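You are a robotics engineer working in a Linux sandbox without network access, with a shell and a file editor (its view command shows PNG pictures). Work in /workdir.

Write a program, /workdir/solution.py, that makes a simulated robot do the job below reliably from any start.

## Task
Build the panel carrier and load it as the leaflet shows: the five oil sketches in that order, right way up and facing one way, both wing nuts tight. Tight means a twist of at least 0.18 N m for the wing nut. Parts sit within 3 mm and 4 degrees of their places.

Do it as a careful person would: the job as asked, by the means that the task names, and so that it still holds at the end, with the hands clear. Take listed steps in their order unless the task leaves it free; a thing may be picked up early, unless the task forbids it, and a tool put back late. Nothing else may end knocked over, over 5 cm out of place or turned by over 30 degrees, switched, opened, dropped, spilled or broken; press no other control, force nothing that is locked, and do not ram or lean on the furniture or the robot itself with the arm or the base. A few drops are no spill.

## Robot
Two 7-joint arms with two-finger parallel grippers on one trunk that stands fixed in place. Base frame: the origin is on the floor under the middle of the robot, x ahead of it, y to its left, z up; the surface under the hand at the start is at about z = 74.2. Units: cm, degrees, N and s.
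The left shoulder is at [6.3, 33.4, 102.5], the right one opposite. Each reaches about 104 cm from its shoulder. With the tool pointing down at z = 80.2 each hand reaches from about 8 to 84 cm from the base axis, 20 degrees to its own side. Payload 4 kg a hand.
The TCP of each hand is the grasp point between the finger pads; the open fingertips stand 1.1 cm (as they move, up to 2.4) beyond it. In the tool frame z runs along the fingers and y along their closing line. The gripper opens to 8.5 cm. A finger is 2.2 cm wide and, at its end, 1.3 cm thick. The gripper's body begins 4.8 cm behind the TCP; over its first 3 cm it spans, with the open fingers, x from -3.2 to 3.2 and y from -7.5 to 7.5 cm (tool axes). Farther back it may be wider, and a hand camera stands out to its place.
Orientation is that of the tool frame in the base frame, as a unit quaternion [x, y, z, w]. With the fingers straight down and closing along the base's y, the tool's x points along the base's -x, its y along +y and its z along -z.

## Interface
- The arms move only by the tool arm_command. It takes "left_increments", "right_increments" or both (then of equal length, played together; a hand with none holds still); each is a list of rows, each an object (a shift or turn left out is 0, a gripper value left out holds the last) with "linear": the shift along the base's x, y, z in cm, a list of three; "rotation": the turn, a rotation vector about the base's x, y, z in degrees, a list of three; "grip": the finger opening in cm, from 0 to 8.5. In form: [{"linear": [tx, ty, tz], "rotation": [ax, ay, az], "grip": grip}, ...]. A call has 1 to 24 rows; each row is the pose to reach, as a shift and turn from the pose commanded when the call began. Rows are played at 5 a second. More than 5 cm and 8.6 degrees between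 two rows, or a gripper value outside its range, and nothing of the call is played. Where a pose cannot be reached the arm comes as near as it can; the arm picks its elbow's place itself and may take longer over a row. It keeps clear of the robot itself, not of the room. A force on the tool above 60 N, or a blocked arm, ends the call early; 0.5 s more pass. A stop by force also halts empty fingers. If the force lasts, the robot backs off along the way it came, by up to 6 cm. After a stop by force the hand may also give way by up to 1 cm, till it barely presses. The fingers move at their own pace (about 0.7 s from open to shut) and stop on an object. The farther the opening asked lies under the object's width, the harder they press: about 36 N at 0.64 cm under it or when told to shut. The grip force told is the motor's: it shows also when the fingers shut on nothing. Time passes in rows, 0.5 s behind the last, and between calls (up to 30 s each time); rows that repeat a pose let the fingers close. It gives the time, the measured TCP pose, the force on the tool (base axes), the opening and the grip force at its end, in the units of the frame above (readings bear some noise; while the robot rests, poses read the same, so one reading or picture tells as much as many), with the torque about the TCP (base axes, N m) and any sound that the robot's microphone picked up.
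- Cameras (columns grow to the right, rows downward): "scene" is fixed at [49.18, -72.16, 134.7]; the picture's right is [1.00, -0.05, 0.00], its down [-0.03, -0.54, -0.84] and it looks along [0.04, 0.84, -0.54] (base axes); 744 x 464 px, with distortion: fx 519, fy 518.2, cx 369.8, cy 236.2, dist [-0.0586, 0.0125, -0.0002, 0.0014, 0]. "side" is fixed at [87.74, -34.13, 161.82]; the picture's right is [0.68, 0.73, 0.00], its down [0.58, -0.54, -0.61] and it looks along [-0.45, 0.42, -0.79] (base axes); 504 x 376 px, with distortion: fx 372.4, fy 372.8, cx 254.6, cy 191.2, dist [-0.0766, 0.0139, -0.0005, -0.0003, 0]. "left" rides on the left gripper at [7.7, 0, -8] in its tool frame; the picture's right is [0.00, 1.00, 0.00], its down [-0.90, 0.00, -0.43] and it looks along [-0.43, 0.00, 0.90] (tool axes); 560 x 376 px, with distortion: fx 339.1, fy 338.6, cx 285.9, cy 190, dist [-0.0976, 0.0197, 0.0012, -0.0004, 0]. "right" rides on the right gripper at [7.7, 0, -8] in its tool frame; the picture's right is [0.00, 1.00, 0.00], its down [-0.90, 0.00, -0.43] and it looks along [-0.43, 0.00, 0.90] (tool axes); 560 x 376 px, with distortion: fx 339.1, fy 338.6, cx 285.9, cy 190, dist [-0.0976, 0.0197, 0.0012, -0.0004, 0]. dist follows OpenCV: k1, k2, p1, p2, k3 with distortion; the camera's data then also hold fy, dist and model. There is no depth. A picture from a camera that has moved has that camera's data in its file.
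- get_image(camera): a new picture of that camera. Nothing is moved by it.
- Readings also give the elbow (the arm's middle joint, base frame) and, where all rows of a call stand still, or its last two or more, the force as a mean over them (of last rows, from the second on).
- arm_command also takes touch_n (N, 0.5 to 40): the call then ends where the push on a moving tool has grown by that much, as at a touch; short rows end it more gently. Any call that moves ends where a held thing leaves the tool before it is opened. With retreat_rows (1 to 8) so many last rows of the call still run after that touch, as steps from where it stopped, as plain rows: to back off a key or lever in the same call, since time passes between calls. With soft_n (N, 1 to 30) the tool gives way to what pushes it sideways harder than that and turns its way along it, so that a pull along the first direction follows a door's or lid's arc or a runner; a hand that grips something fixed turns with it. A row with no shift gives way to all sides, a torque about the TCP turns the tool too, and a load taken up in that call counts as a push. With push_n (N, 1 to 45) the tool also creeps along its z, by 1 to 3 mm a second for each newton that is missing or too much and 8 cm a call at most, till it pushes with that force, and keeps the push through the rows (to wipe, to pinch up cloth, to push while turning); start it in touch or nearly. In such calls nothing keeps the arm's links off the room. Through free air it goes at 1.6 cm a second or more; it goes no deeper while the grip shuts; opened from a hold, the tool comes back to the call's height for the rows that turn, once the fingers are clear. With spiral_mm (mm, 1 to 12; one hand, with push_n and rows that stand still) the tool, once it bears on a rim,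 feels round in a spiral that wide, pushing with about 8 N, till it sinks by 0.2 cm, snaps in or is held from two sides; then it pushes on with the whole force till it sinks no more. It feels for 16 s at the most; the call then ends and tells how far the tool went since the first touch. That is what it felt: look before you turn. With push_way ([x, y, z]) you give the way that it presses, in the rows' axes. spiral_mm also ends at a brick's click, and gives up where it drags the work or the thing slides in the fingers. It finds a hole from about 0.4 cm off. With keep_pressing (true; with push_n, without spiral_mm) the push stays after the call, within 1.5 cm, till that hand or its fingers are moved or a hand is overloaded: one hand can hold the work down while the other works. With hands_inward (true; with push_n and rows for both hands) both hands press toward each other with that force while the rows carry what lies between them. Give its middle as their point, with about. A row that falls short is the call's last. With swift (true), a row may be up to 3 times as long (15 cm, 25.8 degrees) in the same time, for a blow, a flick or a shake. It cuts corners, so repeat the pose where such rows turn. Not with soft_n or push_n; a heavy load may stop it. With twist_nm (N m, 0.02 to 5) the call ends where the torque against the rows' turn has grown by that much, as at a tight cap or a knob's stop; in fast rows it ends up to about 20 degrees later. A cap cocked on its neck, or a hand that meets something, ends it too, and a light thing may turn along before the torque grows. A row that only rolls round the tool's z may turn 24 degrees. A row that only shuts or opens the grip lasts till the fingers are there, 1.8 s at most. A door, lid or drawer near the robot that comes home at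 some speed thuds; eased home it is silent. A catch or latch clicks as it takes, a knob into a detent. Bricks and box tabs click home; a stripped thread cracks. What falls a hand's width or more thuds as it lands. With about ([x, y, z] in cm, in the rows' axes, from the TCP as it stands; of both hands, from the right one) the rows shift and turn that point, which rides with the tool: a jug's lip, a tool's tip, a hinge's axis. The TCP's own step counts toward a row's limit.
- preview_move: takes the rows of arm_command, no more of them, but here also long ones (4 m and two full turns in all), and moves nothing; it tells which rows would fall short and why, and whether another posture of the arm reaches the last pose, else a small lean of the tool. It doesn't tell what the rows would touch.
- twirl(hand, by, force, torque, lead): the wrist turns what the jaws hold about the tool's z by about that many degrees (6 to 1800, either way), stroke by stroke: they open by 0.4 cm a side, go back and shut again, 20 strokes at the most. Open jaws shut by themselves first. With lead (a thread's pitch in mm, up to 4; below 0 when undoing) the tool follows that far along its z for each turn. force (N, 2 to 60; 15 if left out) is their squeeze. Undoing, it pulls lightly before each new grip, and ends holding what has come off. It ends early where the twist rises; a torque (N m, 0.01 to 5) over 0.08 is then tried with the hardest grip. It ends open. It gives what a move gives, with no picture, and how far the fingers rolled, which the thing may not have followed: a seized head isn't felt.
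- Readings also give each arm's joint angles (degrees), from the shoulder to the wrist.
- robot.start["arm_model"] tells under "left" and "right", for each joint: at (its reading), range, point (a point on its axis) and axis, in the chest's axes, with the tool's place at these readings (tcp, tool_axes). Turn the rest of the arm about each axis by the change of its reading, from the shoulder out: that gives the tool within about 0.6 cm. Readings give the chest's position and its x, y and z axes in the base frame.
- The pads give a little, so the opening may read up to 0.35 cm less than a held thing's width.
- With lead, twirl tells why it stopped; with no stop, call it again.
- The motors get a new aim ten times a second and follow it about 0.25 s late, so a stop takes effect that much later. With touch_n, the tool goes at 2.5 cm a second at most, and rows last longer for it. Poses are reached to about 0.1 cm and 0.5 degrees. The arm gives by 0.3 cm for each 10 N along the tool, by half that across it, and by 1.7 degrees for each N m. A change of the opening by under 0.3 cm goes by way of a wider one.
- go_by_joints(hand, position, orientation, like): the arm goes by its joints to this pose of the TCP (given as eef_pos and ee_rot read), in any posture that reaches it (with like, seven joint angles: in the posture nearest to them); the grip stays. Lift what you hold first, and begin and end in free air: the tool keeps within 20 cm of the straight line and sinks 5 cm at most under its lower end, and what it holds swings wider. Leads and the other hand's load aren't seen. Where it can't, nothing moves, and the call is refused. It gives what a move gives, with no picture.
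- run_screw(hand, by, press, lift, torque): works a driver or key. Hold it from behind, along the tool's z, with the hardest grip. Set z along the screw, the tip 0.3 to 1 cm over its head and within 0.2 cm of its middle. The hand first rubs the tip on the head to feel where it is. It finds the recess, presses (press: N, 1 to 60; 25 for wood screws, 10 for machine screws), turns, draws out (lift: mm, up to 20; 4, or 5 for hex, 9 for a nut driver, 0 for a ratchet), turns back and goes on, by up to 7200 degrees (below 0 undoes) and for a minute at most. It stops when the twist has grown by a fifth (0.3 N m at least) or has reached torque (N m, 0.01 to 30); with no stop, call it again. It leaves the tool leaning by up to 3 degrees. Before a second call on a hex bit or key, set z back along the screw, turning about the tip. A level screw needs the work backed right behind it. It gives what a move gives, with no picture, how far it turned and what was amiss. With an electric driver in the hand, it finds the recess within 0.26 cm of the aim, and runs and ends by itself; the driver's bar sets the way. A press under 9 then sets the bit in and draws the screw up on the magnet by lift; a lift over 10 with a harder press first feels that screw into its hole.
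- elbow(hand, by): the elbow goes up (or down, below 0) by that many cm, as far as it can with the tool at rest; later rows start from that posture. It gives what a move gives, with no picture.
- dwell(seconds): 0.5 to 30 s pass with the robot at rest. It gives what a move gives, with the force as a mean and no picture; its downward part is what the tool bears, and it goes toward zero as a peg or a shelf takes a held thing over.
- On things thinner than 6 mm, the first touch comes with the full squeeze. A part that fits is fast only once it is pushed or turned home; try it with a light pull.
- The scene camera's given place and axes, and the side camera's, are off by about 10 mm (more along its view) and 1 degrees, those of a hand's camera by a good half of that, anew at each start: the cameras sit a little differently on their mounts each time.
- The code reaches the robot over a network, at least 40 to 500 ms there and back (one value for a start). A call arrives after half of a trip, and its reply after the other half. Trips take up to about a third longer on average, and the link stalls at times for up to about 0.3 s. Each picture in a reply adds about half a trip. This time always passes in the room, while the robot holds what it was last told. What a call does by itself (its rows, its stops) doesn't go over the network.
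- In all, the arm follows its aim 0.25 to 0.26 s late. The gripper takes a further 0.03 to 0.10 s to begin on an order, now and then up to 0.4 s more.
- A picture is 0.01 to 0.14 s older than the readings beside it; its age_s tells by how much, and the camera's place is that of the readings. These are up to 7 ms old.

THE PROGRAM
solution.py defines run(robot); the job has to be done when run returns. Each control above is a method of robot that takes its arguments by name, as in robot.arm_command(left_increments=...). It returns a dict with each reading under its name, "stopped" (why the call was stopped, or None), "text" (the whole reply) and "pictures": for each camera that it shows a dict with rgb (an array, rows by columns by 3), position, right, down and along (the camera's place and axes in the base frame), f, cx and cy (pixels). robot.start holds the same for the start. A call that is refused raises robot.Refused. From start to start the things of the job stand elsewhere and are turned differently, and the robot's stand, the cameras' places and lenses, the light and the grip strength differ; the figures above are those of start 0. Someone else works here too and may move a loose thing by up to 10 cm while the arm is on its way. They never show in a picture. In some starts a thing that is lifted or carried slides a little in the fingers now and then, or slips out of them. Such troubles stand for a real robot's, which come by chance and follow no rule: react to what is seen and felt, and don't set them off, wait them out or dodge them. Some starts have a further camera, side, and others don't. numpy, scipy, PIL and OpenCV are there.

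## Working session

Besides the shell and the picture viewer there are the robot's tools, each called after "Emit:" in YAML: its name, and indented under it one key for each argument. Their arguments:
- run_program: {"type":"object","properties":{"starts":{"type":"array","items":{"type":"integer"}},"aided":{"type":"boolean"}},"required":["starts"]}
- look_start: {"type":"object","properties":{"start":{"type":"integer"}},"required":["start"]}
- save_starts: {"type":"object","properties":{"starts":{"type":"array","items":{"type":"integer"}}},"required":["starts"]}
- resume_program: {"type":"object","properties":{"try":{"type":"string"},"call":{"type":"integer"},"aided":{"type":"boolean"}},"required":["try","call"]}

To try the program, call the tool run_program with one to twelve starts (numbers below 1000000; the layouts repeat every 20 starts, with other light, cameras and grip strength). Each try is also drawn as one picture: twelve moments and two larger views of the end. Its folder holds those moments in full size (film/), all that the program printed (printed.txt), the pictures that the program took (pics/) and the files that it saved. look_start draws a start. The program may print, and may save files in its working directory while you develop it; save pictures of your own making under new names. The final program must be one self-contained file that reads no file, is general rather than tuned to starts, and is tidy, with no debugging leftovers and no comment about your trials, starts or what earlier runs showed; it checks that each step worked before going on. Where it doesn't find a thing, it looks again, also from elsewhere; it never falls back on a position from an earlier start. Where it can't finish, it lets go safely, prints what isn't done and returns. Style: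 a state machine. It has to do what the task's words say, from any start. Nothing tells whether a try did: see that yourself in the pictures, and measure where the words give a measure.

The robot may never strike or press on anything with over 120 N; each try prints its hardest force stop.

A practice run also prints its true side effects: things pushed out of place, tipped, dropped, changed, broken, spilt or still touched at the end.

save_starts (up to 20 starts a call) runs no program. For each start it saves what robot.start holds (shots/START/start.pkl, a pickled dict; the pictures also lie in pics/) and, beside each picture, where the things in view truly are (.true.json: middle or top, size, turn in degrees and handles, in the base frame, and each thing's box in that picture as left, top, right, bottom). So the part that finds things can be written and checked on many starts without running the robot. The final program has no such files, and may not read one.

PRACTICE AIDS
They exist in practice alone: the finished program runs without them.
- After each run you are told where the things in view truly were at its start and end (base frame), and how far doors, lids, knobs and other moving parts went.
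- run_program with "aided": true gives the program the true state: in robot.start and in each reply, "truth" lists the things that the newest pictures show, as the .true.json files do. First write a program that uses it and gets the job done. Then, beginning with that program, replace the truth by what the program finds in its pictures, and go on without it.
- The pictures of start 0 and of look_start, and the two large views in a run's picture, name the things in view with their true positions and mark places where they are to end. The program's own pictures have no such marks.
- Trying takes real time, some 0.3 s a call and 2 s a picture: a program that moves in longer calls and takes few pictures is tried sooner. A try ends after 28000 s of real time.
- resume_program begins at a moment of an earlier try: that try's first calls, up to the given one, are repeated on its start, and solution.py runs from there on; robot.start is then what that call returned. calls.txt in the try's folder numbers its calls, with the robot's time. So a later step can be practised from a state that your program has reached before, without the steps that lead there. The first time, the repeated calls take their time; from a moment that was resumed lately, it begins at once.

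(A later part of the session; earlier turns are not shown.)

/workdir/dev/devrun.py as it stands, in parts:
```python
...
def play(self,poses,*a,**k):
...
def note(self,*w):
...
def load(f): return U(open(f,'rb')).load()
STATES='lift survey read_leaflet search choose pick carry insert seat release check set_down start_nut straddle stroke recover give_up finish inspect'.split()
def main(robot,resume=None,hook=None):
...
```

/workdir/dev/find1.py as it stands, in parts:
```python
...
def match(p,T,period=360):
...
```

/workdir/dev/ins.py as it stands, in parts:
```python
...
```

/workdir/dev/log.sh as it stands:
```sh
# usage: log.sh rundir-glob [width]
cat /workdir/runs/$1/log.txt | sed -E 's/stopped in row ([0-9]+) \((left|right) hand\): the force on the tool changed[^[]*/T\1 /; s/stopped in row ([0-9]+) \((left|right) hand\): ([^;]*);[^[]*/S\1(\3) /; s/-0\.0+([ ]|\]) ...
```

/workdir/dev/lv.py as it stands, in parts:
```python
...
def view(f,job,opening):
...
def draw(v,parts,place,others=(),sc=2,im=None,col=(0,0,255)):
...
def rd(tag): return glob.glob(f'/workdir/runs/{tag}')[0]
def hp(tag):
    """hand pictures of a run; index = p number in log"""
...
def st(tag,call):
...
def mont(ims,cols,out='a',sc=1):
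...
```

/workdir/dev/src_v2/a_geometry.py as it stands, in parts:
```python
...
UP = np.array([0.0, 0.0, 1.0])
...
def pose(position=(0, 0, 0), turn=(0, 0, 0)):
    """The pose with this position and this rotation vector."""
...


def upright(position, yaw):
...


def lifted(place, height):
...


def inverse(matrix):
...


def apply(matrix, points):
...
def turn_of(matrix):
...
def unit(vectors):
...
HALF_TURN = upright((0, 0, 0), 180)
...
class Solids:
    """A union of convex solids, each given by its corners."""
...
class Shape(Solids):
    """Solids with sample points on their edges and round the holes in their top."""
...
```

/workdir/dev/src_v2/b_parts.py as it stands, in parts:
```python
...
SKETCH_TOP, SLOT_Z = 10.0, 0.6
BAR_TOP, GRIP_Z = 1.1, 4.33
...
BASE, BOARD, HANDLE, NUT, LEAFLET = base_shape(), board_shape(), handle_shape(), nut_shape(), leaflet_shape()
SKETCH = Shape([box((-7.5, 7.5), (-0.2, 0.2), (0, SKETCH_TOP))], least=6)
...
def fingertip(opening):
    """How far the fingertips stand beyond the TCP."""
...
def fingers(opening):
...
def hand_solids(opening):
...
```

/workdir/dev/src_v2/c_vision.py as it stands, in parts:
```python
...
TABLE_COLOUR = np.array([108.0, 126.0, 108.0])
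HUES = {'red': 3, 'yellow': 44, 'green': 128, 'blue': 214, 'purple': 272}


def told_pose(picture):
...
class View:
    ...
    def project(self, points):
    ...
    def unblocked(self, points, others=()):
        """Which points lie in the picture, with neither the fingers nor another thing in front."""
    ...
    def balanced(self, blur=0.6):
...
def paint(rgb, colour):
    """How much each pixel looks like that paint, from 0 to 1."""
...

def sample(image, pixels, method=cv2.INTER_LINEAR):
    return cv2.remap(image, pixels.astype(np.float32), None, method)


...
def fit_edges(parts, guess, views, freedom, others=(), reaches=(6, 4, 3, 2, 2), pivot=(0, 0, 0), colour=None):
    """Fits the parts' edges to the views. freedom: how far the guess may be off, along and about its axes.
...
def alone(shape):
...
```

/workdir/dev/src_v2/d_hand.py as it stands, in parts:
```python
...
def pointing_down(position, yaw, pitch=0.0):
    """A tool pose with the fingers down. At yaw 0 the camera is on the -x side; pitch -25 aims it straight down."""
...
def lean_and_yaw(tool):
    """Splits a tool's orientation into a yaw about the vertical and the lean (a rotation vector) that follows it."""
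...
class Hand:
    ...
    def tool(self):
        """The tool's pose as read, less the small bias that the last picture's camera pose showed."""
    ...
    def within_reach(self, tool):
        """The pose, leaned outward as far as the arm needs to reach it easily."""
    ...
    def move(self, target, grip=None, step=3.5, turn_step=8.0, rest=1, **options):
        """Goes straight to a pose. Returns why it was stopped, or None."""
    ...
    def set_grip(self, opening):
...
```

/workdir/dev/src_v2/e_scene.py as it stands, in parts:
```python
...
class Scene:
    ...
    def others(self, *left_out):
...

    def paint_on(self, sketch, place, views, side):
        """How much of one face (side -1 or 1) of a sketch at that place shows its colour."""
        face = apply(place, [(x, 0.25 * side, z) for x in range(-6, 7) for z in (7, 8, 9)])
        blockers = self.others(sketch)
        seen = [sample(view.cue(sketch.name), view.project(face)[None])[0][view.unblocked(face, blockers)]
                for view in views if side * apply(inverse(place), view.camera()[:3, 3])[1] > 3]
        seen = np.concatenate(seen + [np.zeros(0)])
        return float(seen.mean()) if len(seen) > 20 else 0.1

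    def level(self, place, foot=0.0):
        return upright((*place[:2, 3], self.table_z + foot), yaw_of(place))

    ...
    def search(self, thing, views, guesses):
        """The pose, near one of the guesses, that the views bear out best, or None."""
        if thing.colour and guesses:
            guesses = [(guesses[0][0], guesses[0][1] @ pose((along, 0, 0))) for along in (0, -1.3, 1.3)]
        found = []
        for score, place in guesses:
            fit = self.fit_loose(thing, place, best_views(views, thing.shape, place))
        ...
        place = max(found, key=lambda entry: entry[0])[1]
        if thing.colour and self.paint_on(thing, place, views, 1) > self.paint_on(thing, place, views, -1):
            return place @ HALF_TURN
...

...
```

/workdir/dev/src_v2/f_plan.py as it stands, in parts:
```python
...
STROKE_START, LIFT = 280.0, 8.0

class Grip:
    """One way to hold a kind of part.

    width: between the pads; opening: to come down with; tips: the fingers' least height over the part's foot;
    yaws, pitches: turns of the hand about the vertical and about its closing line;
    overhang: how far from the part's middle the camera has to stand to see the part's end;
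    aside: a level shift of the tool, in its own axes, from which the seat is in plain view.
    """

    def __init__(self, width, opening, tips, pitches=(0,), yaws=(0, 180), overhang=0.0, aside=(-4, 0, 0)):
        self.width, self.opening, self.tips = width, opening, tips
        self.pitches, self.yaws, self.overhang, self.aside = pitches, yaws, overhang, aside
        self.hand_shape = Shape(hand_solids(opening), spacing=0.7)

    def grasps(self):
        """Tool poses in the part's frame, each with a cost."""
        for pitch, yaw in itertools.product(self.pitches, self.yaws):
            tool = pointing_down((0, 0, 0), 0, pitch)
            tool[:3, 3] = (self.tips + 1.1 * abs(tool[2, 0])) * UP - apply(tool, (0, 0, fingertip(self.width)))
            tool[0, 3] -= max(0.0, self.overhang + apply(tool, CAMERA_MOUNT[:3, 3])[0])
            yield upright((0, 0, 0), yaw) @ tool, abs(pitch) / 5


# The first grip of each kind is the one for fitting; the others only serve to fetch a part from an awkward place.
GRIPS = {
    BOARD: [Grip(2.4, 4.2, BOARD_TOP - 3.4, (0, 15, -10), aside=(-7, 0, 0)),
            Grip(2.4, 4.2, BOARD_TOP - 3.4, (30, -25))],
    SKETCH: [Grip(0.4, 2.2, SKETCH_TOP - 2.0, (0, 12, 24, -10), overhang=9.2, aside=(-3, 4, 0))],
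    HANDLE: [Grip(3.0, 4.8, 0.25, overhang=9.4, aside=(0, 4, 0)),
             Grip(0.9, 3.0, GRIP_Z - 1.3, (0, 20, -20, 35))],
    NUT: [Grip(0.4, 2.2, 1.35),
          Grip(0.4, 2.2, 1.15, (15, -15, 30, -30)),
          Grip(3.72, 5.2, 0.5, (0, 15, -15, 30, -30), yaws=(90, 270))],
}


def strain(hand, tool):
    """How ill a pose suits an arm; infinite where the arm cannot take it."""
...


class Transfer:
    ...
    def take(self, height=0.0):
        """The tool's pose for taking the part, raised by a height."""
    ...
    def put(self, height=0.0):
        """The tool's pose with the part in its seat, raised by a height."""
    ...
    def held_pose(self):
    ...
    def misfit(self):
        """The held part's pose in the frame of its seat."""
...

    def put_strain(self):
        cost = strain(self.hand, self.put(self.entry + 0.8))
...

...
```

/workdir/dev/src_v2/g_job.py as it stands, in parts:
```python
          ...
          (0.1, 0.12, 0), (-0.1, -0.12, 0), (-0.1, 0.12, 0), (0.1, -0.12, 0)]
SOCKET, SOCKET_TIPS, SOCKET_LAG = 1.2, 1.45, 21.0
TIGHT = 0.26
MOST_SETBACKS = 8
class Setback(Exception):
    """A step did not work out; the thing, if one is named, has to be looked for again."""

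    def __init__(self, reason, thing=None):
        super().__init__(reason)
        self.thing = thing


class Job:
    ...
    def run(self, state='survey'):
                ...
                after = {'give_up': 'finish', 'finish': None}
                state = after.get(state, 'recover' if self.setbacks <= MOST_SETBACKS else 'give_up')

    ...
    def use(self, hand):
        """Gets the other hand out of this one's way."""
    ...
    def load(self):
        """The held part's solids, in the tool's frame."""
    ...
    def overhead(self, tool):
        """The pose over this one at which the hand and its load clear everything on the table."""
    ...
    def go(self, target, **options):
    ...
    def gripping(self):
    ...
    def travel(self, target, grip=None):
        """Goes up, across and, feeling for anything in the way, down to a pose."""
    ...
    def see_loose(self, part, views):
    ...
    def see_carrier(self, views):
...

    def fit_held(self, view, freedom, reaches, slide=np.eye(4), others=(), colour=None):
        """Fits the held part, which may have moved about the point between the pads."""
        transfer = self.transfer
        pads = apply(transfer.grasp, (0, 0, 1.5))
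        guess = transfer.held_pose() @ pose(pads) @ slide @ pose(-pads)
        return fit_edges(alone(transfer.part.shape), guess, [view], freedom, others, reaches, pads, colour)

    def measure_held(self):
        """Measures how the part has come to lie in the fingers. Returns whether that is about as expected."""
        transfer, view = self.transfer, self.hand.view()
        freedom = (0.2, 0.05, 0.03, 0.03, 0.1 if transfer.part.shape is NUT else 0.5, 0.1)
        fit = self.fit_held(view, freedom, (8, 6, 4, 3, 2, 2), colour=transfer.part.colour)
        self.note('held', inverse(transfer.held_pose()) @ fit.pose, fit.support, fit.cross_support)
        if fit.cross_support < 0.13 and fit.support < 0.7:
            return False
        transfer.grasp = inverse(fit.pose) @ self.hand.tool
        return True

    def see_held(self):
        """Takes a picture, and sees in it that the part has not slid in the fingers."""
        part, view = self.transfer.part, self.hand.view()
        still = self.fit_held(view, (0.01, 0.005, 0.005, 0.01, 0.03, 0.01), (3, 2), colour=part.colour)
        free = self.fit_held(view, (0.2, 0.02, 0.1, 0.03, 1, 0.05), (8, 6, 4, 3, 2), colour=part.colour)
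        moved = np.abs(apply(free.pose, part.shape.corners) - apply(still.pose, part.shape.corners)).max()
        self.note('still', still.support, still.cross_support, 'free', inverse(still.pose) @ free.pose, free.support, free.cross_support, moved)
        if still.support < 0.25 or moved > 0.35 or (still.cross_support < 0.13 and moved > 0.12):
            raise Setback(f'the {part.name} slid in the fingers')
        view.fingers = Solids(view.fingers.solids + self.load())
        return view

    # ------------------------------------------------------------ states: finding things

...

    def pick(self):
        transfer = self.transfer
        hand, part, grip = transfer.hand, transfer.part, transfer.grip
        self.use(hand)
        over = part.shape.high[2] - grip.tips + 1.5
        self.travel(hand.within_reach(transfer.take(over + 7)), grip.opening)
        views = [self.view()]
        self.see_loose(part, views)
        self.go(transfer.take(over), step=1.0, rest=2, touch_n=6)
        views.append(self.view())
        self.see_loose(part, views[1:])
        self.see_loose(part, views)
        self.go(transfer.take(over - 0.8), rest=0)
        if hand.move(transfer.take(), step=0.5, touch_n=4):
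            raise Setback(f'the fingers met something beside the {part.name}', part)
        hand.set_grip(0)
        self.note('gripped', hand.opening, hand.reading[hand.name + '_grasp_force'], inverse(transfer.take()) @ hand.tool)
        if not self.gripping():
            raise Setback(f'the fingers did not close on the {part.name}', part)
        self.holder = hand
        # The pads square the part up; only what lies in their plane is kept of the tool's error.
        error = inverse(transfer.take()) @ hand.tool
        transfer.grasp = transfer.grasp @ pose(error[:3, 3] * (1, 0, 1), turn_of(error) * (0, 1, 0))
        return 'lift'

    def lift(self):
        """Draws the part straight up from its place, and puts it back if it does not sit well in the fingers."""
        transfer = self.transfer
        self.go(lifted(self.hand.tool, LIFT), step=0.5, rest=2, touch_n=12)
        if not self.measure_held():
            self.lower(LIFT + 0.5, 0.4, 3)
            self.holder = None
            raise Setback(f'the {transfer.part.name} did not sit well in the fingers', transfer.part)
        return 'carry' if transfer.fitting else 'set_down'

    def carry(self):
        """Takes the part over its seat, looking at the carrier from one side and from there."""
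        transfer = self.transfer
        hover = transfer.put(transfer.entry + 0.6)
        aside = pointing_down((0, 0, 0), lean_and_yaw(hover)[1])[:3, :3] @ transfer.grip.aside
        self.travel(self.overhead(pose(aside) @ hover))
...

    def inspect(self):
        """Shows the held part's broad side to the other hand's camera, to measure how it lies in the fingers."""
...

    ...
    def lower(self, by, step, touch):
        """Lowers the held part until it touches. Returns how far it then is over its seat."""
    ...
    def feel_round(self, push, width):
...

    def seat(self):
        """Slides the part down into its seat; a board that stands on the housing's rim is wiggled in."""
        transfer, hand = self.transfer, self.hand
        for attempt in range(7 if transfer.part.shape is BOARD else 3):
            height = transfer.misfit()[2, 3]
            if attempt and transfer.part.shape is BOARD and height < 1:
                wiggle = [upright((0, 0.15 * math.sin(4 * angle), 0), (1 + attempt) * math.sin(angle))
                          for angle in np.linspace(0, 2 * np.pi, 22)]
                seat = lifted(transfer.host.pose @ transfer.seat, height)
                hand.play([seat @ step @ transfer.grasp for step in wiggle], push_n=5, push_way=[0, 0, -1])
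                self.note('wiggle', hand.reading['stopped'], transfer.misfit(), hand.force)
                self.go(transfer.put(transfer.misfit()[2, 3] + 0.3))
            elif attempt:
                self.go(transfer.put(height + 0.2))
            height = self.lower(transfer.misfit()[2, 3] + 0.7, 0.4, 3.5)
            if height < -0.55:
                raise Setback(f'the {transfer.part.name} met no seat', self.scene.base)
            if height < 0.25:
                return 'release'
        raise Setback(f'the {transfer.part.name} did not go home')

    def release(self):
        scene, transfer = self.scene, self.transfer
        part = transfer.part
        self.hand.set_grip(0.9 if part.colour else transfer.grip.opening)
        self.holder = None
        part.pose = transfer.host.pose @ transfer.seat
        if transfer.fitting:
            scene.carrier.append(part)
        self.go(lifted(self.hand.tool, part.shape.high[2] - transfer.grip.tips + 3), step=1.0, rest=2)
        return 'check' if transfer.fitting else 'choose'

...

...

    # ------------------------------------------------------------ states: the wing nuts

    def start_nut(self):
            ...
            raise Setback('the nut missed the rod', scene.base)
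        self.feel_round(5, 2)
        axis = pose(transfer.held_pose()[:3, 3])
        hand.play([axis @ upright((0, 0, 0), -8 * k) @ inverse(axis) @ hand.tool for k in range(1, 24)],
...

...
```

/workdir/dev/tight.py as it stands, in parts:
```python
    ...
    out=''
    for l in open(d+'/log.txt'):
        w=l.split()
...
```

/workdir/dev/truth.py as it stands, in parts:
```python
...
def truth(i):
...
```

```bash
cd /workdir/dev; python ins.py 022 | cut -c1-250; cd ..; sh dev/log.sh 022_start9 150 | sed -n '/transfer purple/,/transfer blue/p' | cut -d' ' -f1,3-
```

```text
start2 20.50 bo1 bo1 pu2(-0.11,0.01,-0.2) bl12(0.08,0.07,0.0) bl12(-0.05,0.08,0.2) bl5(0.01,-0.11,0.0) gr1 ye1 re1 ha8(0.02,-0.04,0.4)
start5 41.40 bo1 bo1 bo1 pu1 bl1 gr1 ye1 re1
start6 38.50 bo1 bo1 bo1 pu1
start7 22.30 bo1 bo1 pu1 bl12(0.00,0.02,-0.1) bl1 gr6(0.01,-0.02,0.2) ye1 re1 ha1
start8 40.10 bo1 bo1 pu3(0.05,-0.06,-0.2) bl1 gr9(0.03,-0.06,0.1) ye1 re1 ha3(0.03,0.04,-0.1)
start9 22.60 bo1 bo1 pu1 bl1 gr1 ye1 re1 ha1
start10 37.70 bo1 bo1 pu1 bl8(0.03,0.03,0.2) gr7(-0.13,-0.08,-0.1) ye1 re1 ha1
start11 29.60 bo1 bo1 pu1 bl2(0.06,-0.00,-0.0) gr1 ye1 re1 ha1
start12 22.00 bo1 bo1 pu1 bl1 gr1 ye1 re1 ha1
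start13 18.30 bo1 bo1 pu1 bl12(0.05,0.08,0.0) bl12(-0.06,0.04,-0.1) bl1 gr1 ye1 re2(-0.14,-0.04,-0.1) ha4(-0.00,-0.04,-0.1)
start14 31.50 bo1 bo1 pu1 bl1 gr1 ye1 re1 ha4(0.04,-0.01,-0.0)
start15 41.00 bo1 bo1 pu1 bl1 gr1 ye1 re5(-0.06,0.06,0.1) ha2(-0.02,-0.03,0.5)
78 transfer purple right [47.05 -29.23 74.76 | 0.4 -0.4 -90.9] [0.00 4.00 1.70 | 0 0.0 0] [-1.50 0 10.38 | 0 180.0 0] 0.19
78 == pick t=212 real=747
83 loose purple [0.08 -0.04 -0.01 | -0.5 0 -0.2] 0.94 0.82
85 loose purple [0.00 -0.02 0 | 0 0 0] 0.92 0.64
85 loose purple [0.00 0.01 -0.01 | 0 0 0] 0.93 0.76
88 gripped 0.41 22.00 [-0.04 0.01 0.04 | 0.2 0 0.3]
88 == lift t=239 real=776
90 held [-0.04 0.03 0 | 0 0.1 0] 0.89 0.51
90 == carry t=243 real=784
93 still 0.89 0.47 free [0 0 -0.01 | 0 0.1 0] 0.89 0.48 0.01
93 carrier [0.06 0.06 -0.01 | 0 0.0 0.1] 0.93 0.94
96 still 0.84 0.42 free [0.01 0 -0.02 | 0 0.1 0] 0.84 0.43 0.04
96 carrier [-0.01 0 0.01 | 0 0 0] 0.91 0.88
96 == insert t=254 real=800
97 align [-0.01 -0.01 0.01 | 0 -0.1 -0.1] None
98 lower None [0.01 -0.03 9.47 | 0 -0.1 -0.1] [0.8 0.1 0. ] [ 0.03 -0.03  0.01]
98 == seat t=260 real=806
100 lower T13 [-0.03 0.01 0.11 | 0.1 0 -0.1] [0.1 0.5 0.2] [ 0.05 -0.01  0.02]
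100 == release t=266 real=815
102 == check t=270 real=818
103 check purple [0.00 -0.01 -0.07 | 0 0 0] 0.96 0.00
103 carrier [0.02 0 0 | 0 0.0 -0.1] 0.85 0.82
103 == choose t=270 real=820
103 transfer blue right [58.22 -29.46 74.76 | 0.2 -0.2 -90.9] [0.00 2.00 1.70 | 0 0.0 0] [-1.50 0 10.38 | 0 180.0 0] 0.20
```

```bash
cd /workdir/dev; cat tr.py; head -c 900 ../runs/022_start13/truth.jsonl; echo; cd ..; sh dev/log.sh 022_start13 130 | sed -n '/transfer blue/,/transfer green/p' | cut -d' ' -f1- | grep -v "align" | head -64
```

```text
import sys, json
tag,name=sys.argv[1:3]; a,b=(int(x) for x in sys.argv[3:5])
for l in open(f'/workdir/runs/{tag}/truth.jsonl'):
    n,p,T=json.loads(l)
    if a<=n<=b: print(n,f'p{p}',[(t['centre'],t.get('yaw'),t.get('tilt')) for t in T if name in t['name']])
[3, 1, [{"name": "carrier base", "centre": [36.2, 5.3, 81.3], "size": [21.6, 11.6, 14.1], "yaw": -167.0, "tilt": 0, "foot_top_z": [74.2, 88.3]}, {"name": "grooved end board", "centre": [39.7, 18.9, 79.6], "size": [2.4, 11.2, 10.9], "yaw": 92.0, "tilt": 0, "foot_top_z": [74.2, 85.1]}, {"name": "grooved end board", "centre": [33.9, 42.9, 79.6], "size": [2.4, 11.2, 10.9], "yaw": -67.0, "tilt": 0, "foot_top_z": [74.2, 85.1]}, {"name": "purple oil sketch", "centre": [38.6, -17.2, 79.8], "size": [15.0, 0.4, 10.0], "yaw": -110.0, "tilt": 0, "foot_top_z": [74.8, 84.8]}, {"name": "blue oil sketch", "centre": [49.1, -21.1, 79.8], "size": [15.0, 0.4, 10.0], "yaw": -110.0, "tilt": 0, "foot_top_z": [74.8, 84.8]}, {"name": "green oil sketch", "centre": [33.4, -15.3, 79.8], "size": [15.0, 0.4, 10.0], "yaw": -110.0, "tilt": 0, "foot_top_z": [74.8, 84.8]}, {"name": "yellow oil sketch", "centre": [54.4, -
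102 p32 transfer blue right [49.22 -21.10 74.80 | 0.3 -0.4 -110.2] [0.00 2.00 1.70 | 0 0.0 0] [-1.50 0 10.38 | 0 180.0 0] 0.03
102 p32 == pick t=253 real=807
105 p33 loose blue [0.03 -0.08 -0.02 | -0.5 0 0.0] 0.99 0.95
107 p34 loose blue [-0.03 0.03 0.01 | 0.2 0 0] 0.96 0.87
107 p34 loose blue [0.01 0 -0.01 | 0 0 0] 0.96 0.90
110 p34 gripped 0.38 17.20 [-0.03 -0.06 0.03 | -0.3 0.2 -0.3]
110 p34 == lift t=269 real=823
112 p35 held [-0.08 0 -0.01 | 0 0.3 0] 0.94 0.72
112 p35 == carry t=273 real=830
115 p36 still 0.89 0.72 free [0.02 0 0.00 | 0 -0.1 0] 0.91 0.76 0.02
115 p36 carrier [-0.05 0.01 -0.01 | 0 0 0] 0.87 0.80
118 p37 still 0.84 0.58 free [0.07 0 0.02 | 0 -0.4 0] 0.92 0.80 0.07
118 p37 carrier [0.01 -0.01 0 | 0 0.0 0] 0.85 0.79
118 p37 == insert t=283 real=844
122 p37 lower T5 [0.05 0.08 10.27 | -0.1 -0.2 0] [-0.6 -0.4  0.1] [ 0.03 -0.04  0.02]
125 p37 lower T6 [0 -0.11 10.17 | -0.4 -0.1 0] [ 0.1  0.1 -0.9] [0.01 0.01 0.04]
128 p37 lower T7 [0.00 0 10.14 | -0.4 -0.1 0] [-0.3  0.1 -1. ] [0.   0.01 0.  ]
131 p37 lower T7 [0.13 -0.12 10.07 | -0.3 -0.1 0.3] [ 0.2  0.1 -1.1] [-0.07  0.04 -0.02]
133 p37 lower T8 [0.10 -0.04 10.02 | 0.2 -0.4 0] [0.5 0.3 0.2] [-0.01  0.    0.03]
136 p37 lower T7 [-0.17 0 10.03 | -0.3 -0.2 0] [0.2 0.7 0.6] [0.   0.07 0.03]
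139 p37 lower T7 [-0.03 -0.04 10.02 | -0.3 -0.2 0.9] [-0.3  0.3 -0.3] [0.   0.05 0.02]
142 p37 lower T7 [0.02 -0.07 9.99 | -0.1 -0.3 -0.9] [0.1 0.4 0.3] [-0.01  0.03 -0.01]
144 p37 lower T7 [0.15 0.16 10.00 | 0.2 0 0] [ 0.2  0.4 -0.3] [0.01 0.03 0.01]
147 p37 lower T3 [-0.12 -0.16 10.60 | -0.4 0.1 -0.1] [-0.2 -1.   0.4] [-0.05 -0.05 -0.05]
150 p37 lower T7 [-0.16 0.21 10.02 | 0.1 0 0.1] [-0.6 -0.1  0.8] [0.01 0.07 0.  ]
153 p37 lower T7 [0.20 -0.08 9.95 | -0.1 -0.2 0] [ 0.4  0.6 -0.4] [-0.01  0.02 -0.01]
153 p37 SETBACK insert the blue did not go in
153 p37 == recover t=337 real=922
155 p37 == inspect t=340 real=926
159 p38 side view [0.43 0 0.13 | 0 -3.0 0] 0.97 0.91
160 p39 held [-0.02 0 0 | 0 0.1 0] 0.95 0.84
160 p39 == carry t=350 real=939
162 p40 still 0.91 0.75 free [-0.02 0 0 | 0 0.2 0] 0.89 0.67 0.02
162 p40 carrier [0.03 0.05 -0.03 | 0 0 -0.3] 0.89 0.85
165 p41 still 0.87 0.67 free [0.04 0 -0.01 | 0 -0.2 0] 0.91 0.72 0.04
165 p41 carrier [0.00 -0.01 0 | 0 0 0] 0.87 0.86
165 p41 == insert t=359 real=951
169 p41 lower T4 [-0.06 0.04 10.37 | 0 0 -0.1] [0.9 0.6 0.2] [ 0.02  0.07 -0.03]
172 p41 lower T4 [0.07 0.05 10.28 | 0.6 0 0.3] [-0.3  0.5 -0.8] [ 0.01  0.   -0.01]
175 p41 lower T5 [-0.02 0.07 10.23 | -0.1 -0.2 -0.1] [0.5 0.6 0.6] [-0.01  0.   -0.02]
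178 p41 lower T5 [-0.07 -0.05 10.20 | 0 0.1 -0.1] [ 0.  -0.4 -0.5] [-0.03 -0.02  0.03]
181 p41 lower T5 [0.05 0.02 10.16 | 0 0.1 -0.1] [-0.2  1.1  0.2] [-0.02  0.05 -0.02]
184 p41 lower T6 [-0.01 0.08 10.07 | 0.2 -0.6 -0.1] [0.1 0.9 0.6] [-0.02  0.07  0.01]
187 p41 lower T6 [-0.01 -0.01 10.08 | 0.1 -0.2 0.7] [ 0.8 -0.6 -0.1] [-0.02  0.02 -0.01]
190 p41 lower T7 [0.18 -0.01 10.05 | 0.1 -0.2 -0.6] [-0.1 -0.8  1.1] [-0.04  0.04  0.02]
193 p41 lower T8 [0.05 0.10 10.03 | -0.2 -0.1 0.2] [-0.4 -0.4  0.1] [ 0.    0.02 -0.03]
195 p41 lower T8 [-0.07 -0.12 9.95 | -0.3 -0.2 -0.2] [-0.5  0.2 -0.3] [0.   0.04 0.  ]
198 p41 lower T7 [-0.18 0.15 9.96 | 0.4 0.1 0.3] [-0.2 -0.6 -1. ] [-0.01  0.04  0.01]
201 p41 lower T8 [0.19 -0.23 9.97 | -0.3 -0.2 -0.1] [-0.6 -0.5  0.7] [ 0.01  0.07 -0.02]
201 p41 SETBACK insert the blue did not go in
201 p41 == recover t=414 real=1031
203 p41 == inspect t=416 real=1035
207 p42 side view [0.53 0 0.13 | 0 -3.4 0] 0.96 0.85
208 p43 held [-0.07 0 0 | 0 0.2 0] 0.94 0.78
208 p43 == carry t=426 real=1050
210 p44 still 0.91 0.82 free [0 0.01 0.02 | 0 0 0] 0.89 0.82 0.02
210 p44 carrier [-0.04 -0.03 0 | 0 0 0] 0.86 0.82
213 p45 still 0.81 0.64 free [0.05 0 0.02 | 0 -0.3 0] 0.90 0.65 0.06
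213 p45 carrier [0.01 0.02 0 | 0 0 0] 0.85 0.80
213 p45 == insert t=434 real=1063
216 p45 lower None [-0.09 0.03 9.52 | -0.2 0 0] [ 0.3  1.  -0.3] [ 0.03 -0.01 -0.01]
216 p45 == seat t=441 real=1069
218 p45 lower T13 [-0.10 0.06 0.07 | -0.2 0 0] [ 0.  -1.4  1. ] [-0.03 -0.04 -0.02]
218 p45 == release t=448 real=1077
```

```bash
cd /workdir/dev; cat > slide2.py <<'E'
from lv import *
import re
N={'board':'end board','handle':'handle','nut':'wing nut'}
for tag in sys.argv[1:]:
    P=hp(tag); T={p:t for n,p,t in map(json.loads,open(rd(tag)+'/truth.jsonl'))}
    L=open(rd(tag)+'/log.txt').read().split('\n'); cur=None; out=[]
    for l in L:
        m=re.match(r'(\d+) p(\d+) (.*)',l)
        if not m: continue
        call,p,txt=int(m[1]),int(m[2]),m[3]
        if txt.startswith('== lift'):
            job=load(f'{rd(tag)}/s{call:04d}_lift.pkl')[0]; t=job.transfer; cur=p; out.append([t.part.name[:3]])
        elif re.match('== (release|straddle|search|survey)',txt): cur=None
        elif cur is not None and p>cur and p in T:
            cur=p
            if t.hand.name not in P[p].split('/')[-1]: continue
            e=view(P[p],job,1).tool@inverse(t.grasp); c=apply(e,t.part.shape.high/2*UP)
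            o=[np.array(x['centre'])-c for x in T[p] if N.get(t.part.name,t.part.name) in x['name']]
            if o: d=min(o,key=np.linalg.norm); out[-1].append(f'{d[2]:.1f}' if np.linalg.norm(d)<4 else 'X')
    print(tag,' | '.join(' '.join(o) for o in out).replace('-0.0','0').replace('0.0','0'))
E
python slide2.py 022_start{2,5,6,7,8,9}
```

```text
022_start2 boa 0.1 0.1 0 | boa 0.1 0.1 0.1 | pur 0.1 0.1 0.1 | blu 0.1 -0.3 -0.3 -0.3 -0.3 -0.3 -0.2 -0.6 -0.9 -1.0 -1.0 | gre 0.1 0.1 0 | yel 0.1 0 0 | red 0 -1.0 -1.0 -1.0 -1.0 | han | han | han 0.2 0.2 0.2 | nut 0.1 | nut 0.1 0.1 0
022_start5 boa -2.3 -2.3 -2.2 -2.3 -2.3 -2.4 | boa 0.1 0.1 0.1 | pur 0.1 0.2 0.1 | blu 0 -0.4 -0.4 -0.4 -0.4 | gre 0 0.1 0 | yel 0 0.1 0.1 | red 0.1 -0.4 -0.4 -0.4 -0.4 | han 0.2 | han 0.2 | han 0.3 | han 0.1 | han 0.3 | han 0.2 | han 0.3 | han 0.2 | han
022_start6 boa 0 -0.2 -0.2 -0.7 -0.8 -0.7 | boa 0.1 0 0.1 | pur 0 0 0.1 | blu 0 -0.3 -0.8
022_start7 boa 0 0 0.1 | boa 0.1 0 0.1 | pur 0.3 0.3 0.2 | blu 0.3 0.2 -0.2 -0.2 -0.4 -0.5 -0.4 -0.5 -0.5 | gre 0.1 0 0 0.1 0 0 | yel 0.1 -0.5 -0.5 -0.5 -0.5 | red 0.1 0 0.1 | han 0.2 0.2 0.3 | nut 0.1 0 0.1 | nut 0.1 0.1 0
022_start8 boa 0 | boa 0 0 0.1 | boa 0.1 0 0 | pur | pur 0 -0.5 -0.4 -0.5 -0.5 | blu -0.1 -0.3 -0.2 -1.3 -1.2 -1.3 -1.3 | gre 0 -1.0 -1.0 -1.0 -1.0 | yel 0 0 0 | red 0 0 0 | han 0.1 0.2 0.2 | nut 0 0 0 0 0 0 0 0 0 -0.3 -0.4 -0.3 -0.6 -0.6 -0.5 -0.6 -0.7 -0.6 -0.7 | nut 0 0 0
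022_start9 boa 0.1 0.1 0.1 | boa 0 0.1 0.1 | pur 0.1 0.1 0 | blu 0.1 0.1 0 | gre 0.1 0 0.1 0 0.1 0.1 0 0 0.1 0.1 0.1 0.1 0.1 0 0 | yel 0.1 0.1 0.1 | red 0.1 0.1 0.1 | han 0.2 0.2 0.2 | nut 0.1 0.1 0.1 | nut 0.1 0.1 0.1
```

```bash
cd /workdir; sh dev/log.sh 022_start5 150 | grep -E "held|transfer handle" | tail -12 | head -7; sh dev/log.sh 022_start2 150 | grep -E "transfer handle|gripped 0.9"; cd dev; python - <<'E'
from lv import *
import re
tag='022_start5'; P=hp(tag)
L=[l for l in open(rd(tag)+'/log.txt') if ' held ' in l and '[' in l and 'LOST' not in l]
ims=[]
for l in (L[-8],L[-6]):
    call,p=re.match(r'(\d+) p(\d+)',l).groups(); job=st(tag,int(call)-1); t=job.transfer
    v=view(P[int(p)],job,t.grip.width); ims.append(draw(v,alone(t.part.shape),v.tool@inverse(t.grasp),sc=1.3))
mont(ims,2)
E
```

```text
313 p87 transfer handle left [64.07 18.00 74.13 | 0 0 87.9] [60.38 19.31 74.14 | 0 0.0 90.0] [0 0 5.41 | 0 180.0 0] 16.93
324 p90 held [-0.20 -0.02 -0.02 | 0 -0.2 0] 0.43 0.04
336 p94 transfer handle left [63.96 18.05 74.14 | 0 0 87.5] [60.38 19.31 74.14 | 0 0.0 90.0] [0 0 5.41 | 0 180.0 0] 14.21
347 p97 held [-0.13 0.06 0.01 | 0 0.2 -0.1] 0.39 0.08
360 p101 transfer handle left [63.96 18.12 74.13 | 0 0 87.4] [60.38 19.31 74.14 | 0 0.0 90.0] [0 0 5.41 | 0 180.0 0] 14.48
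371 p104 held [-0.16 0.02 -0.01 | 0 -0.5 0] 0.41 0.01
383 p108 transfer handle left [63.97 18.12 74.13 | 0 0 87.0] [60.38 19.31 74.14 | 0 0.0 90.0] [0 0 5.41 | 0 180.0 0] 14.87
323 p70 transfer handle left [48.35 27.26 74.14 | 0 0.0 51.8] [0.00 0 12.06 | 0 0.0 0] [1.70 0 2.51 | -180.0 0 0.0] 0.06
344 p76 transfer handle left [48.40 27.17 74.14 | 0 0.0 51.8] [0.00 0 12.06 | 0 0.0 0] [1.70 0 2.51 | -180.0 0 0.0] 0.06
364 p82 transfer handle left [48.18 27.32 74.13 | 0 0.0 51.1] [0.00 0 12.06 | 0 0.0 0] [1.70 0 2.51 | -180.0 0 0.0] 0.06
```

View /workdir/view/a.png

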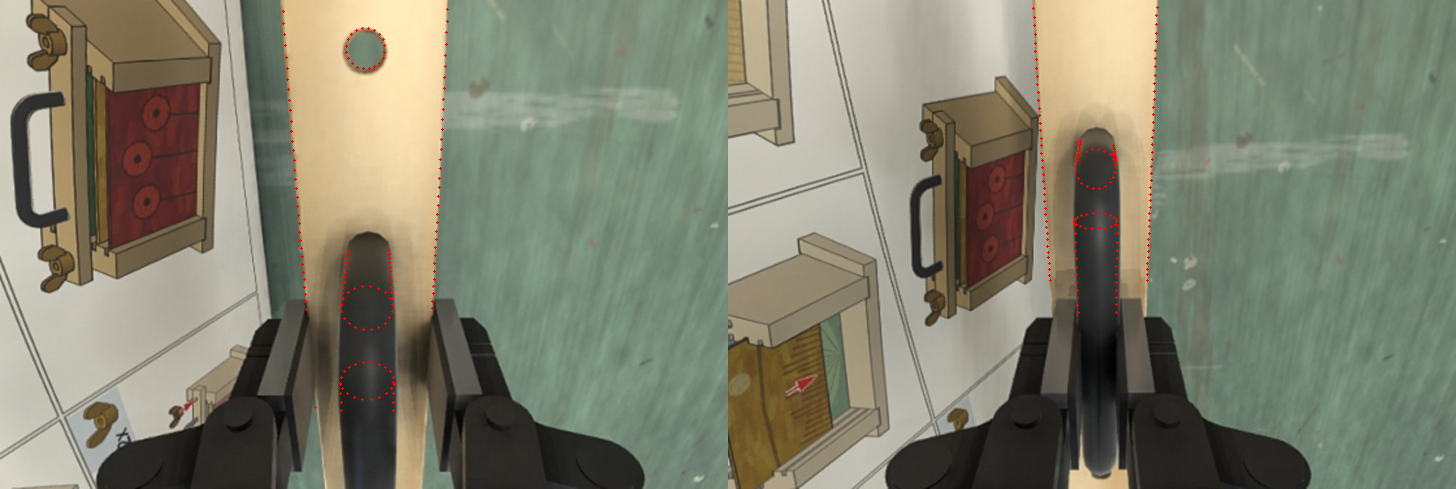

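```bash
cd /workdir; python - <<'E'
import re
def sub(f,a,b,cnt=1):
    s=open(f).read(); assert s.count(a)>=1,(f,a[:60]); open(f,'w').write(s.replace(a,b,cnt))
def between(f,a,b,new):
    s=open(f).read(); i=s.index(a); j=s.index(b,i); open(f,'w').write(s[:i]+new+s[j:])
F='src/f_plan.py'
between(F,'class Grip:','def strain(','''class Grip:
    """One way to hold a kind of part, over its centre of mass.

    width: between the pads; opening: to come down with; tips: the fingers' least height over the part's foot;
    middle: the height at which the pads bear; pitches, yaws: turns of the hand about its closing line and about
    the vertical, the best pitch first; looks: level shifts of the tool, in its own axes, that show the seat well.
    """

    def __init__(self, width, opening, tips, middle, pitches=(0,), yaws=(0, 180), looks=((-4, 0), (0, 0))):
        self.width, self.opening, self.tips, self.middle = width, opening, tips, middle
        self.pitches, self.yaws, self.looks = pitches, yaws, looks
        self.hand_shape = Shape(hand_solids(opening), spacing=0.7)

    def grasps(self):
        """Tool poses in the part's frame, each with a cost."""
        for pitch, yaw in itertools.product(self.pitches, self.yaws):
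            tool = pointing_down(self.middle * UP, yaw, pitch)
            beyond = (self.middle - self.tips - 1.1 * abs(tool[2, 0])) / -tool[2, 2]
            yield tool @ pose((beyond - fingertip(self.width)) * UP), abs(pitch - self.pitches[0]) / 5


# The first grip of each kind is the one for fitting; the others only serve to fetch a part from an awkward place.
GRIPS = {
    BOARD: [Grip(2.4, 4.2, 7.4, 9.1, (0, 15, -10), looks=((-7, 0), (0, 0))),
            Grip(2.4, 4.2, 7.4, 9.1, (30, -25))],
    SKETCH: [Grip(0.4, 2.2, 6.6, 8.3, (5, 15, 25, -12), looks=((-5, 4), (-2, 0)))],
    HANDLE: [Grip(0.9, 3.0, 1.9, GRIP_Z, (-15, -25, 0), looks=((-2, 4), (0, 0))),
             Grip(0.9, 3.0, 2.4, GRIP_Z, (20, 35, -35))],
    NUT: [Grip(0.4, 2.2, 1.15, 1.7),
          Grip(0.4, 2.2, 1.1, 1.7, (15, -15, 30, -30)),
          Grip(3.72, 5.2, 0.3, 1.58, (0, 15, -15, 30, -30, 45, -45), yaws=(90, 270))],
}


''')
sub(F,'''    def put_strain(self):''','''    def overlap(self):
        """How far the fingers reach down over the part's top."""
        tips = apply(self.grasp, [(x, 0, fingertip(self.grip.width)) for x in (-1.1, 1.1)])
        return self.part.shape.high[2] - tips[:, 2].min()

    def put_strain(self):''')
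F='src/c_vision.py'
sub(F,"'purple': 272}\n","'purple': 272}\nHARDBOARD_HUE = 25\n")
sub(F,'''def sample(image''','''def bare(rgb):
    """How much each pixel looks like the hardboard of a sketch's back, from 0 to 1."""
    hue, saturation, _ = cv2.split(cv2.cvtColor(rgb.astype(np.float32) / 255, cv2.COLOR_RGB2HSV))
    return np.clip(2.5 - np.abs(hue - HARDBOARD_HUE) / 5, 0, 1) * np.clip((saturation - 0.2) / 0.1, 0, 1)


def sample(image''')
F='src/e_scene.py'
between(F,'    def paint_on(','    def level(','''    def facing(self, sketch, place, views):
        """Above 0 if the views show that a sketch at that place has its paint in front (-y), below 0 if behind."""
        votes = []
        for view in views:
            camera = unit(apply(inverse(place), view.camera()[:3, 3]) - SKETCH_TOP * UP)
            if abs(camera[1]) > 0.12:
                side = np.sign(camera[1])
                face = apply(place, [(x, 0.22 * side, z) for x in range(-6, 7) for z in range(3, 10)])
                rgb = sample(view.balanced(), view.project(face)[None])
                votes += list(side * (bare(rgb) - paint(rgb, sketch.name))[0, view.unblocked(face, self.others(sketch))])
        return sum(votes) / (len(votes) + 20)

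''')
sub(F,"self.paint_on(thing, place, views, 1) > self.paint_on(thing, place, views, -1)","self.facing(thing, place, views) < 0")
F='src/g_job.py'
between(F,'    def fit_held(','    # ------------------------------------------------------------ states: finding','''    def fit_held(self, view, freedom, reaches, slide=np.eye(4), others=(), colour=None):
        """Fits the held part, which may have moved about the point between the pads."""
        transfer = self.transfer
        pads = apply(transfer.grasp, (0, 0, 1.0))
        guess = transfer.held_pose() @ pose(pads) @ slide @ pose(-pads)
        return fit_edges(alone(transfer.part.shape), guess, [view], freedom, others, reaches, pads, colour)

    def measure_held(self):
        """Measures how exactly the part lies in the fingers."""
        transfer, view = self.transfer, self.hand.view()
        roll = 1.0 if transfer.part.shape is HANDLE else 0.03
        fit = self.fit_held(view, (0.1, 0.05, 0.03, roll, 0.1, 0.1), (6, 4, 3, 2, 2), colour=transfer.part.colour)
        self.note('held', inverse(transfer.held_pose()) @ fit.pose, fit.support, fit.cross_support)
        transfer.grasp = inverse(fit.pose) @ self.hand.tool

    def see_held(self):
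        """Takes a picture, and follows in it how far the part has slid down in the fingers."""
        transfer, view = self.transfer, self.hand.view()
        fits = [self.fit_held(view, (0.02, 0.02, 0.3, 0.03, 0.2, 0.05), (6, 4, 2, 2), pose(-drop * UP),
                              colour=transfer.part.colour) for drop in np.arange(0, transfer.overlap(), 0.35)]
        fit = max(fits, key=lambda fit: fit.support + fit.cross_support / 2 + 0.05 * (fit is fits[0]))
        slide = inverse(transfer.held_pose()) @ fit.pose
        self.note('slide', slide, fit.support, fit.cross_support, [round(f.support, 2) for f in fits])
        if fit.support < 0.25:
            raise Setback(f'the {transfer.part.name} has moved in the fingers')
        if slide[2, 3] < -0.15:
            transfer.grasp = pose(-slide[2, 3] * UP) @ transfer.grasp
        view.fingers = Solids(view.fingers.solids + self.load())
        return view

''')
between(F,'    def pick(self):','    def inspect(self):','''    def pick(self):
        transfer = self.transfer
        hand, part, grip = transfer.hand, transfer.part, transfer.grip
        self.use(hand)
        over = transfer.overlap() + 1.5
        before = pose(part.pose[:3, :3] @ (0, -9 if part.colour else 0, 0))
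        self.travel(hand.within_reach(before @ transfer.take(over + 7)), grip.opening)
        views = [self.view()]
        self.see_loose(part, views)
        self.note('facing', part.colour and self.scene.facing(part, part.pose, views))
        if part.colour and self.scene.facing(part, part.pose, views) < 0:
            part.pose = part.pose @ HALF_TURN
            raise Setback(f'the {part.name} faces the other way', again='choose')
        self.travel(transfer.take(over))
        views.append(self.view())
        self.see_loose(part, views[1:])
        self.see_loose(part, views)
        self.go(transfer.take(over - 0.8), rest=0)
        if hand.move(transfer.take(), step=0.5, touch_n=4):
            raise Setback(f'the fingers met something beside the {part.name}', part)
        hand.set_grip(0)
        self.note('gripped', hand.opening, hand.reading[hand.name + '_grasp_force'], inverse(transfer.take()) @ hand.tool)
        if not self.gripping():
            raise Setback(f'the fingers did not close on the {part.name}', part)
        self.holder = hand
        # The pads square the part up; only what lies in their plane is kept of the tool's error.
        error = inverse(transfer.take()) @ hand.tool
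        transfer.grasp = transfer.grasp @ pose(error[:3, 3] * (1, 0, 1), turn_of(error) * (0, 1, 0))
        self.measure_held()
        return 'lift'

    def lift(self):
        """Draws the part straight up from its place."""
        self.go(lifted(self.hand.tool, LIFT), step=0.5, rest=0, touch_n=12)
        return 'carry' if self.transfer.fitting else 'set_down'

    def carry(self):
        """Takes the part over its seat, looking at the carrier from two sides."""
        transfer, views = self.transfer, []
        for shift in transfer.grip.looks:
            hover = transfer.put(transfer.entry + 1.2)
            hover = pose(pointing_down((0, 0, 0), lean_and_yaw(hover)[1])[:3, :2] @ shift) @ hover
            if views:
                self.go(hover, step=1.0, rest=2, touch_n=8)
            else:
                self.travel(self.overhead(hover))
            views.append(self.see_held())
            self.see_carrier(views)
        return 'start_nut' if transfer.part.shape is NUT else 'insert'

''')
sub(F,'''    """A step did not work out; the thing, if one is named, has to be looked for again."""

    def __init__(self, reason, thing=None):
        super().__init__(reason)
        self.thing = thing
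''','''    """A step did not work out. thing: what has to be looked for again; again: the state to go on with at once."""

    def __init__(self, reason, thing=None, again=None):
        super().__init__(reason)
        self.thing, self.again = thing, again
''')
sub(F,"""state = after.get(state, 'recover' if self.setbacks <= MOST_SETBACKS else 'give_up')""","""onward = getattr(trouble, 'again', None) or 'recover'
                state = after.get(state, onward if self.setbacks <= MOST_SETBACKS else 'give_up')""")
between(F,'    def seat(self):','    def release(self):','''    def seat(self):
        """Slides the part down into its seat; a board that stands on the housing's rim is wiggled in.

        A sketch is let go a little earlier, since only the fingers' ends fit between it and its neighbour.
        """
        transfer, hand = self.transfer, self.hand
        for attempt in range(7 if transfer.part.shape is BOARD else 3):
            height = transfer.misfit()[2, 3]
            if attempt and transfer.part.shape is BOARD and height < 1:
                wiggle = [upright((0, 0.15 * math.sin(4 * angle), 0), (1 + attempt) * math.sin(angle))
                          for angle in np.linspace(0, 2 * np.pi, 22)]
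                seat = lifted(transfer.host.pose @ transfer.seat, height)
                hand.play([seat @ step @ transfer.grasp for step in wiggle], push_n=5, push_way=[0, 0, -1])
                self.note('wiggle', hand.reading['stopped'], transfer.misfit(), hand.force)
                self.go(transfer.put(transfer.misfit()[2, 3] + 0.3))
            elif attempt:
                self.go(transfer.put(height + 0.2))
            short = transfer.overlap() - FINGER_END if transfer.part.colour else -0.7
            height = self.lower(transfer.misfit()[2, 3] - short, 0.4, 3.5)
            if height > max(short, 0) + 0.25:
                self.see_held()
                height = transfer.misfit()[2, 3]
            if height < -0.55:
                raise Setback(f'the {transfer.part.name} met no seat', self.scene.base)
            if height < max(short, 0) + 0.25:
                return 'release'
        raise Setback(f'the {transfer.part.name} did not go home')

''')
sub(F,"SOCKET, SOCKET_TIPS","FINGER_END = 2.1\nSOCKET, SOCKET_TIPS")
sub(F,"lifted(self.hand.tool, part.shape.high[2] - transfer.grip.tips + 3)","lifted(self.hand.tool, transfer.overlap() + 3)")
sub(F,"        self.feel_round(5, 2)\n","        if self.setbacks:\n            self.feel_round(5, 2)\n")
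E
sed -i "s/STATES='lift /STATES='feel_in lift /" dev/devrun.py; sh dev/usedev.sh; cd dev; timeout 300 python -u mock.py 0.0 5 11; timeout 280 python plan1.py 2>&1 | tail -22 | cut -c1-200
```

```text
The carrier is built and loaded, and both nuts are tight.
5 274 {'survey': 1, 'choose': 11, 'pick': 10, 'lift': 10, 'carry': 10, 'insert': 8, 'seat': 8, 'release': 8, 'check': 8, 'start_nut': 2, 'straddle': 4, 'stroke': 12, 'finish': 1}
The carrier is built and loaded, and both nuts are tight.
11 291 {'survey': 1, 'choose': 12, 'pick': 11, 'lift': 11, 'carry': 10, 'insert': 8, 'seat': 8, 'release': 9, 'check': 8, 'start_nut': 2, 'straddle': 4, 'stroke': 12, 'set_down': 1, 'finish': 1}
0 boL 0 r1.5 | boL 0 r1.2 | puL 4 p12 r1.2 | blR 5 p5 r1.5 | grR 4 p5 | yeR 3 p5 | reR 2 p5 | haL 0 p15 | nuL 1 | nuL 1 6
1 boL 1 | boL 2 | puR 0 p5 r1.5 | blR 0 p5 r1.4 | grR 0 p5 | yeR 0 p5 | reR 0 p5 | haL 0 p15 | nuR 1 | nuL 1 8
2 boR 0 | boR 0 | puR 0 p5 r1.5 | blR 0 p5 r1.5 | grR 2 p5 | yeR 0 p5 | reR 0 p5 | haL 0 p15 | nuL 1 | nuR 1 13
3 boL 0 | boL 1 | puR 0 p5 r1.5 | blR 0 p5 r1.5 | grR 0 p5 | yeR 0 p5 | reR 0 p5 | haL 0 p15 | nuR 1 | RELAY1 3cm nuR 3 p15 r1.0 | nuR 1 r1.4 20
4 boL 0 | boL 0 | puR 0 p5 r1.5 | blR 0 p5 r1.5 | grR 0 p5 | yeR 0 p5 | reR 0 p5 | haL 0 p15 | nuR 0 | nuL 18 r0.4 8
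5 boL 0 | boR 1 | puR 0 p5 r1.5 | blR 0 p5 r1.5 | grR 0 p5 | yeR 0 p5 | reR 0 p5 | haL 0 p15 | nuL 0 r1.1 | nuR 0 r1.5 9
6 boL 0 | boR 1 | puR 2 p5 r1.5 | blR 1 p5 r1.4 | grR 4 p5 | yeR 1 p5 | reR 1 p5 | haL 0 p15 | nuR 1 | nuL 1 r1.2 10
7 boL 0 | boL 1 | puR 1 p5 r1.5 | blR 0 p5 r1.5 | grR 3 p5 | yeR 0 p5 | reR 0 p5 | haL 0 p15 | nuL 1 | nuL 2 6
8 boR 1 | boL 1 | puR 0 p5 r1.5 | blR 0 p5 r1.5 | grR 0 p5 | yeR 0 p5 | reR 1 p5 | haL 0 p15 | nuR 1 r1.1 | nuL 2 9
9 boL 0 | boL 1 | puR 0 p5 r1.5 | blR 0 p5 r1.5 | grR 0 p5 | yeR 0 p5 | reR 0 p5 | haL 0 p15 | nuR 1 | nuL 8 r0.8 7
10 boR 0 | boR 1 | puR 0 p5 r1.5 | blR 0 p5 r1.5 | grR 0 p5 | yeR 0 p5 | reR 0 p5 | haL 0 p15 | nuL 1 | nuR 23 r0.2 7
11 boL 0 r1.3 | boR 5 p10 | puR 0 p5 r1.5 | blR 0 p5 r1.5 | grR 0 p5 | yeR 1 p5 | reR 0 p5 r1.3 | haL 0 p15 | nuR 2 | RELAY1 5cm nuL 7 p15 | nuR 5 14
12 boR 0 | boR 1 | puR 0 p5 r1.5 | blR 0 p5 r1.5 | grR 2 p5 | yeR 0 p5 | reR 0 p5 | haR 0 p15 | nuL 0 | nuL 1 11
13 boL 0 | boL 1 | puR 0 p5 r1.5 | blR 0 p5 r1.5 | grR 0 p5 | yeR 0 p5 | reR 0 p5 | haL 0 p15 | nuL 1 | RELAY2 5cm nuR 9 p45 r1.4 | nuL 2 r1.1 20
14 boL 0 | boR 0 | puL 4 p12 r1.2 | blR 0 p5 r1.5 | grL 4 p12 | yeR 0 p5 | reR 1 p5 | haL 0 p15 | nuL 0 | nuL 17 r0.5 10
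15 boL 1 | boL 2 p10 | puR 0 p5 r1.5 | blR 0 p5 r1.5 | grR 0 p5 | yeR 2 p5 | reR 0 p5 | haL 1 p15 | nuR 0 | nuR 1 9
16 boL 0 | boL 1 | puR 1 p5 r1.4 | blR 0 p5 r1.4 | grR 0 p5 | yeR 0 p5 | reR 0 p5 | haL 0 p15 | nuR 2 | RELAY1 8cm nuR 7 p15 r1.5 | nuR 1 r1.2 18
17 boL 0 | boL 5 p10 | puR 1 p5 r1.5 | blR 2 p5 r1.5 | grR 0 p5 | yeR 7 p15 | reR 1 p5 | haL 0 p15 | nuL 3 | RELAY2 2cm nuR 21 | nuR 4 r1.2 8
18 boL 3 r0.9 | boL 0 | puR 2 p5 r1.4 | blR 1 p5 r1.5 | grR 1 p5 | yeR 1 p5 | reR 0 p5 | haL 0 p15 | nuR 4 | nuL 7 r0.8 8
19 boL 0 | boR 1 | puR 0 p5 r1.4 | blR 0 p5 r1.5 | grR 0 p5 | yeR 0 p5 | reR 0 p5 | haL 0 p15 | nuR 2 r1.2 | nuR 19 r0.4 9
```

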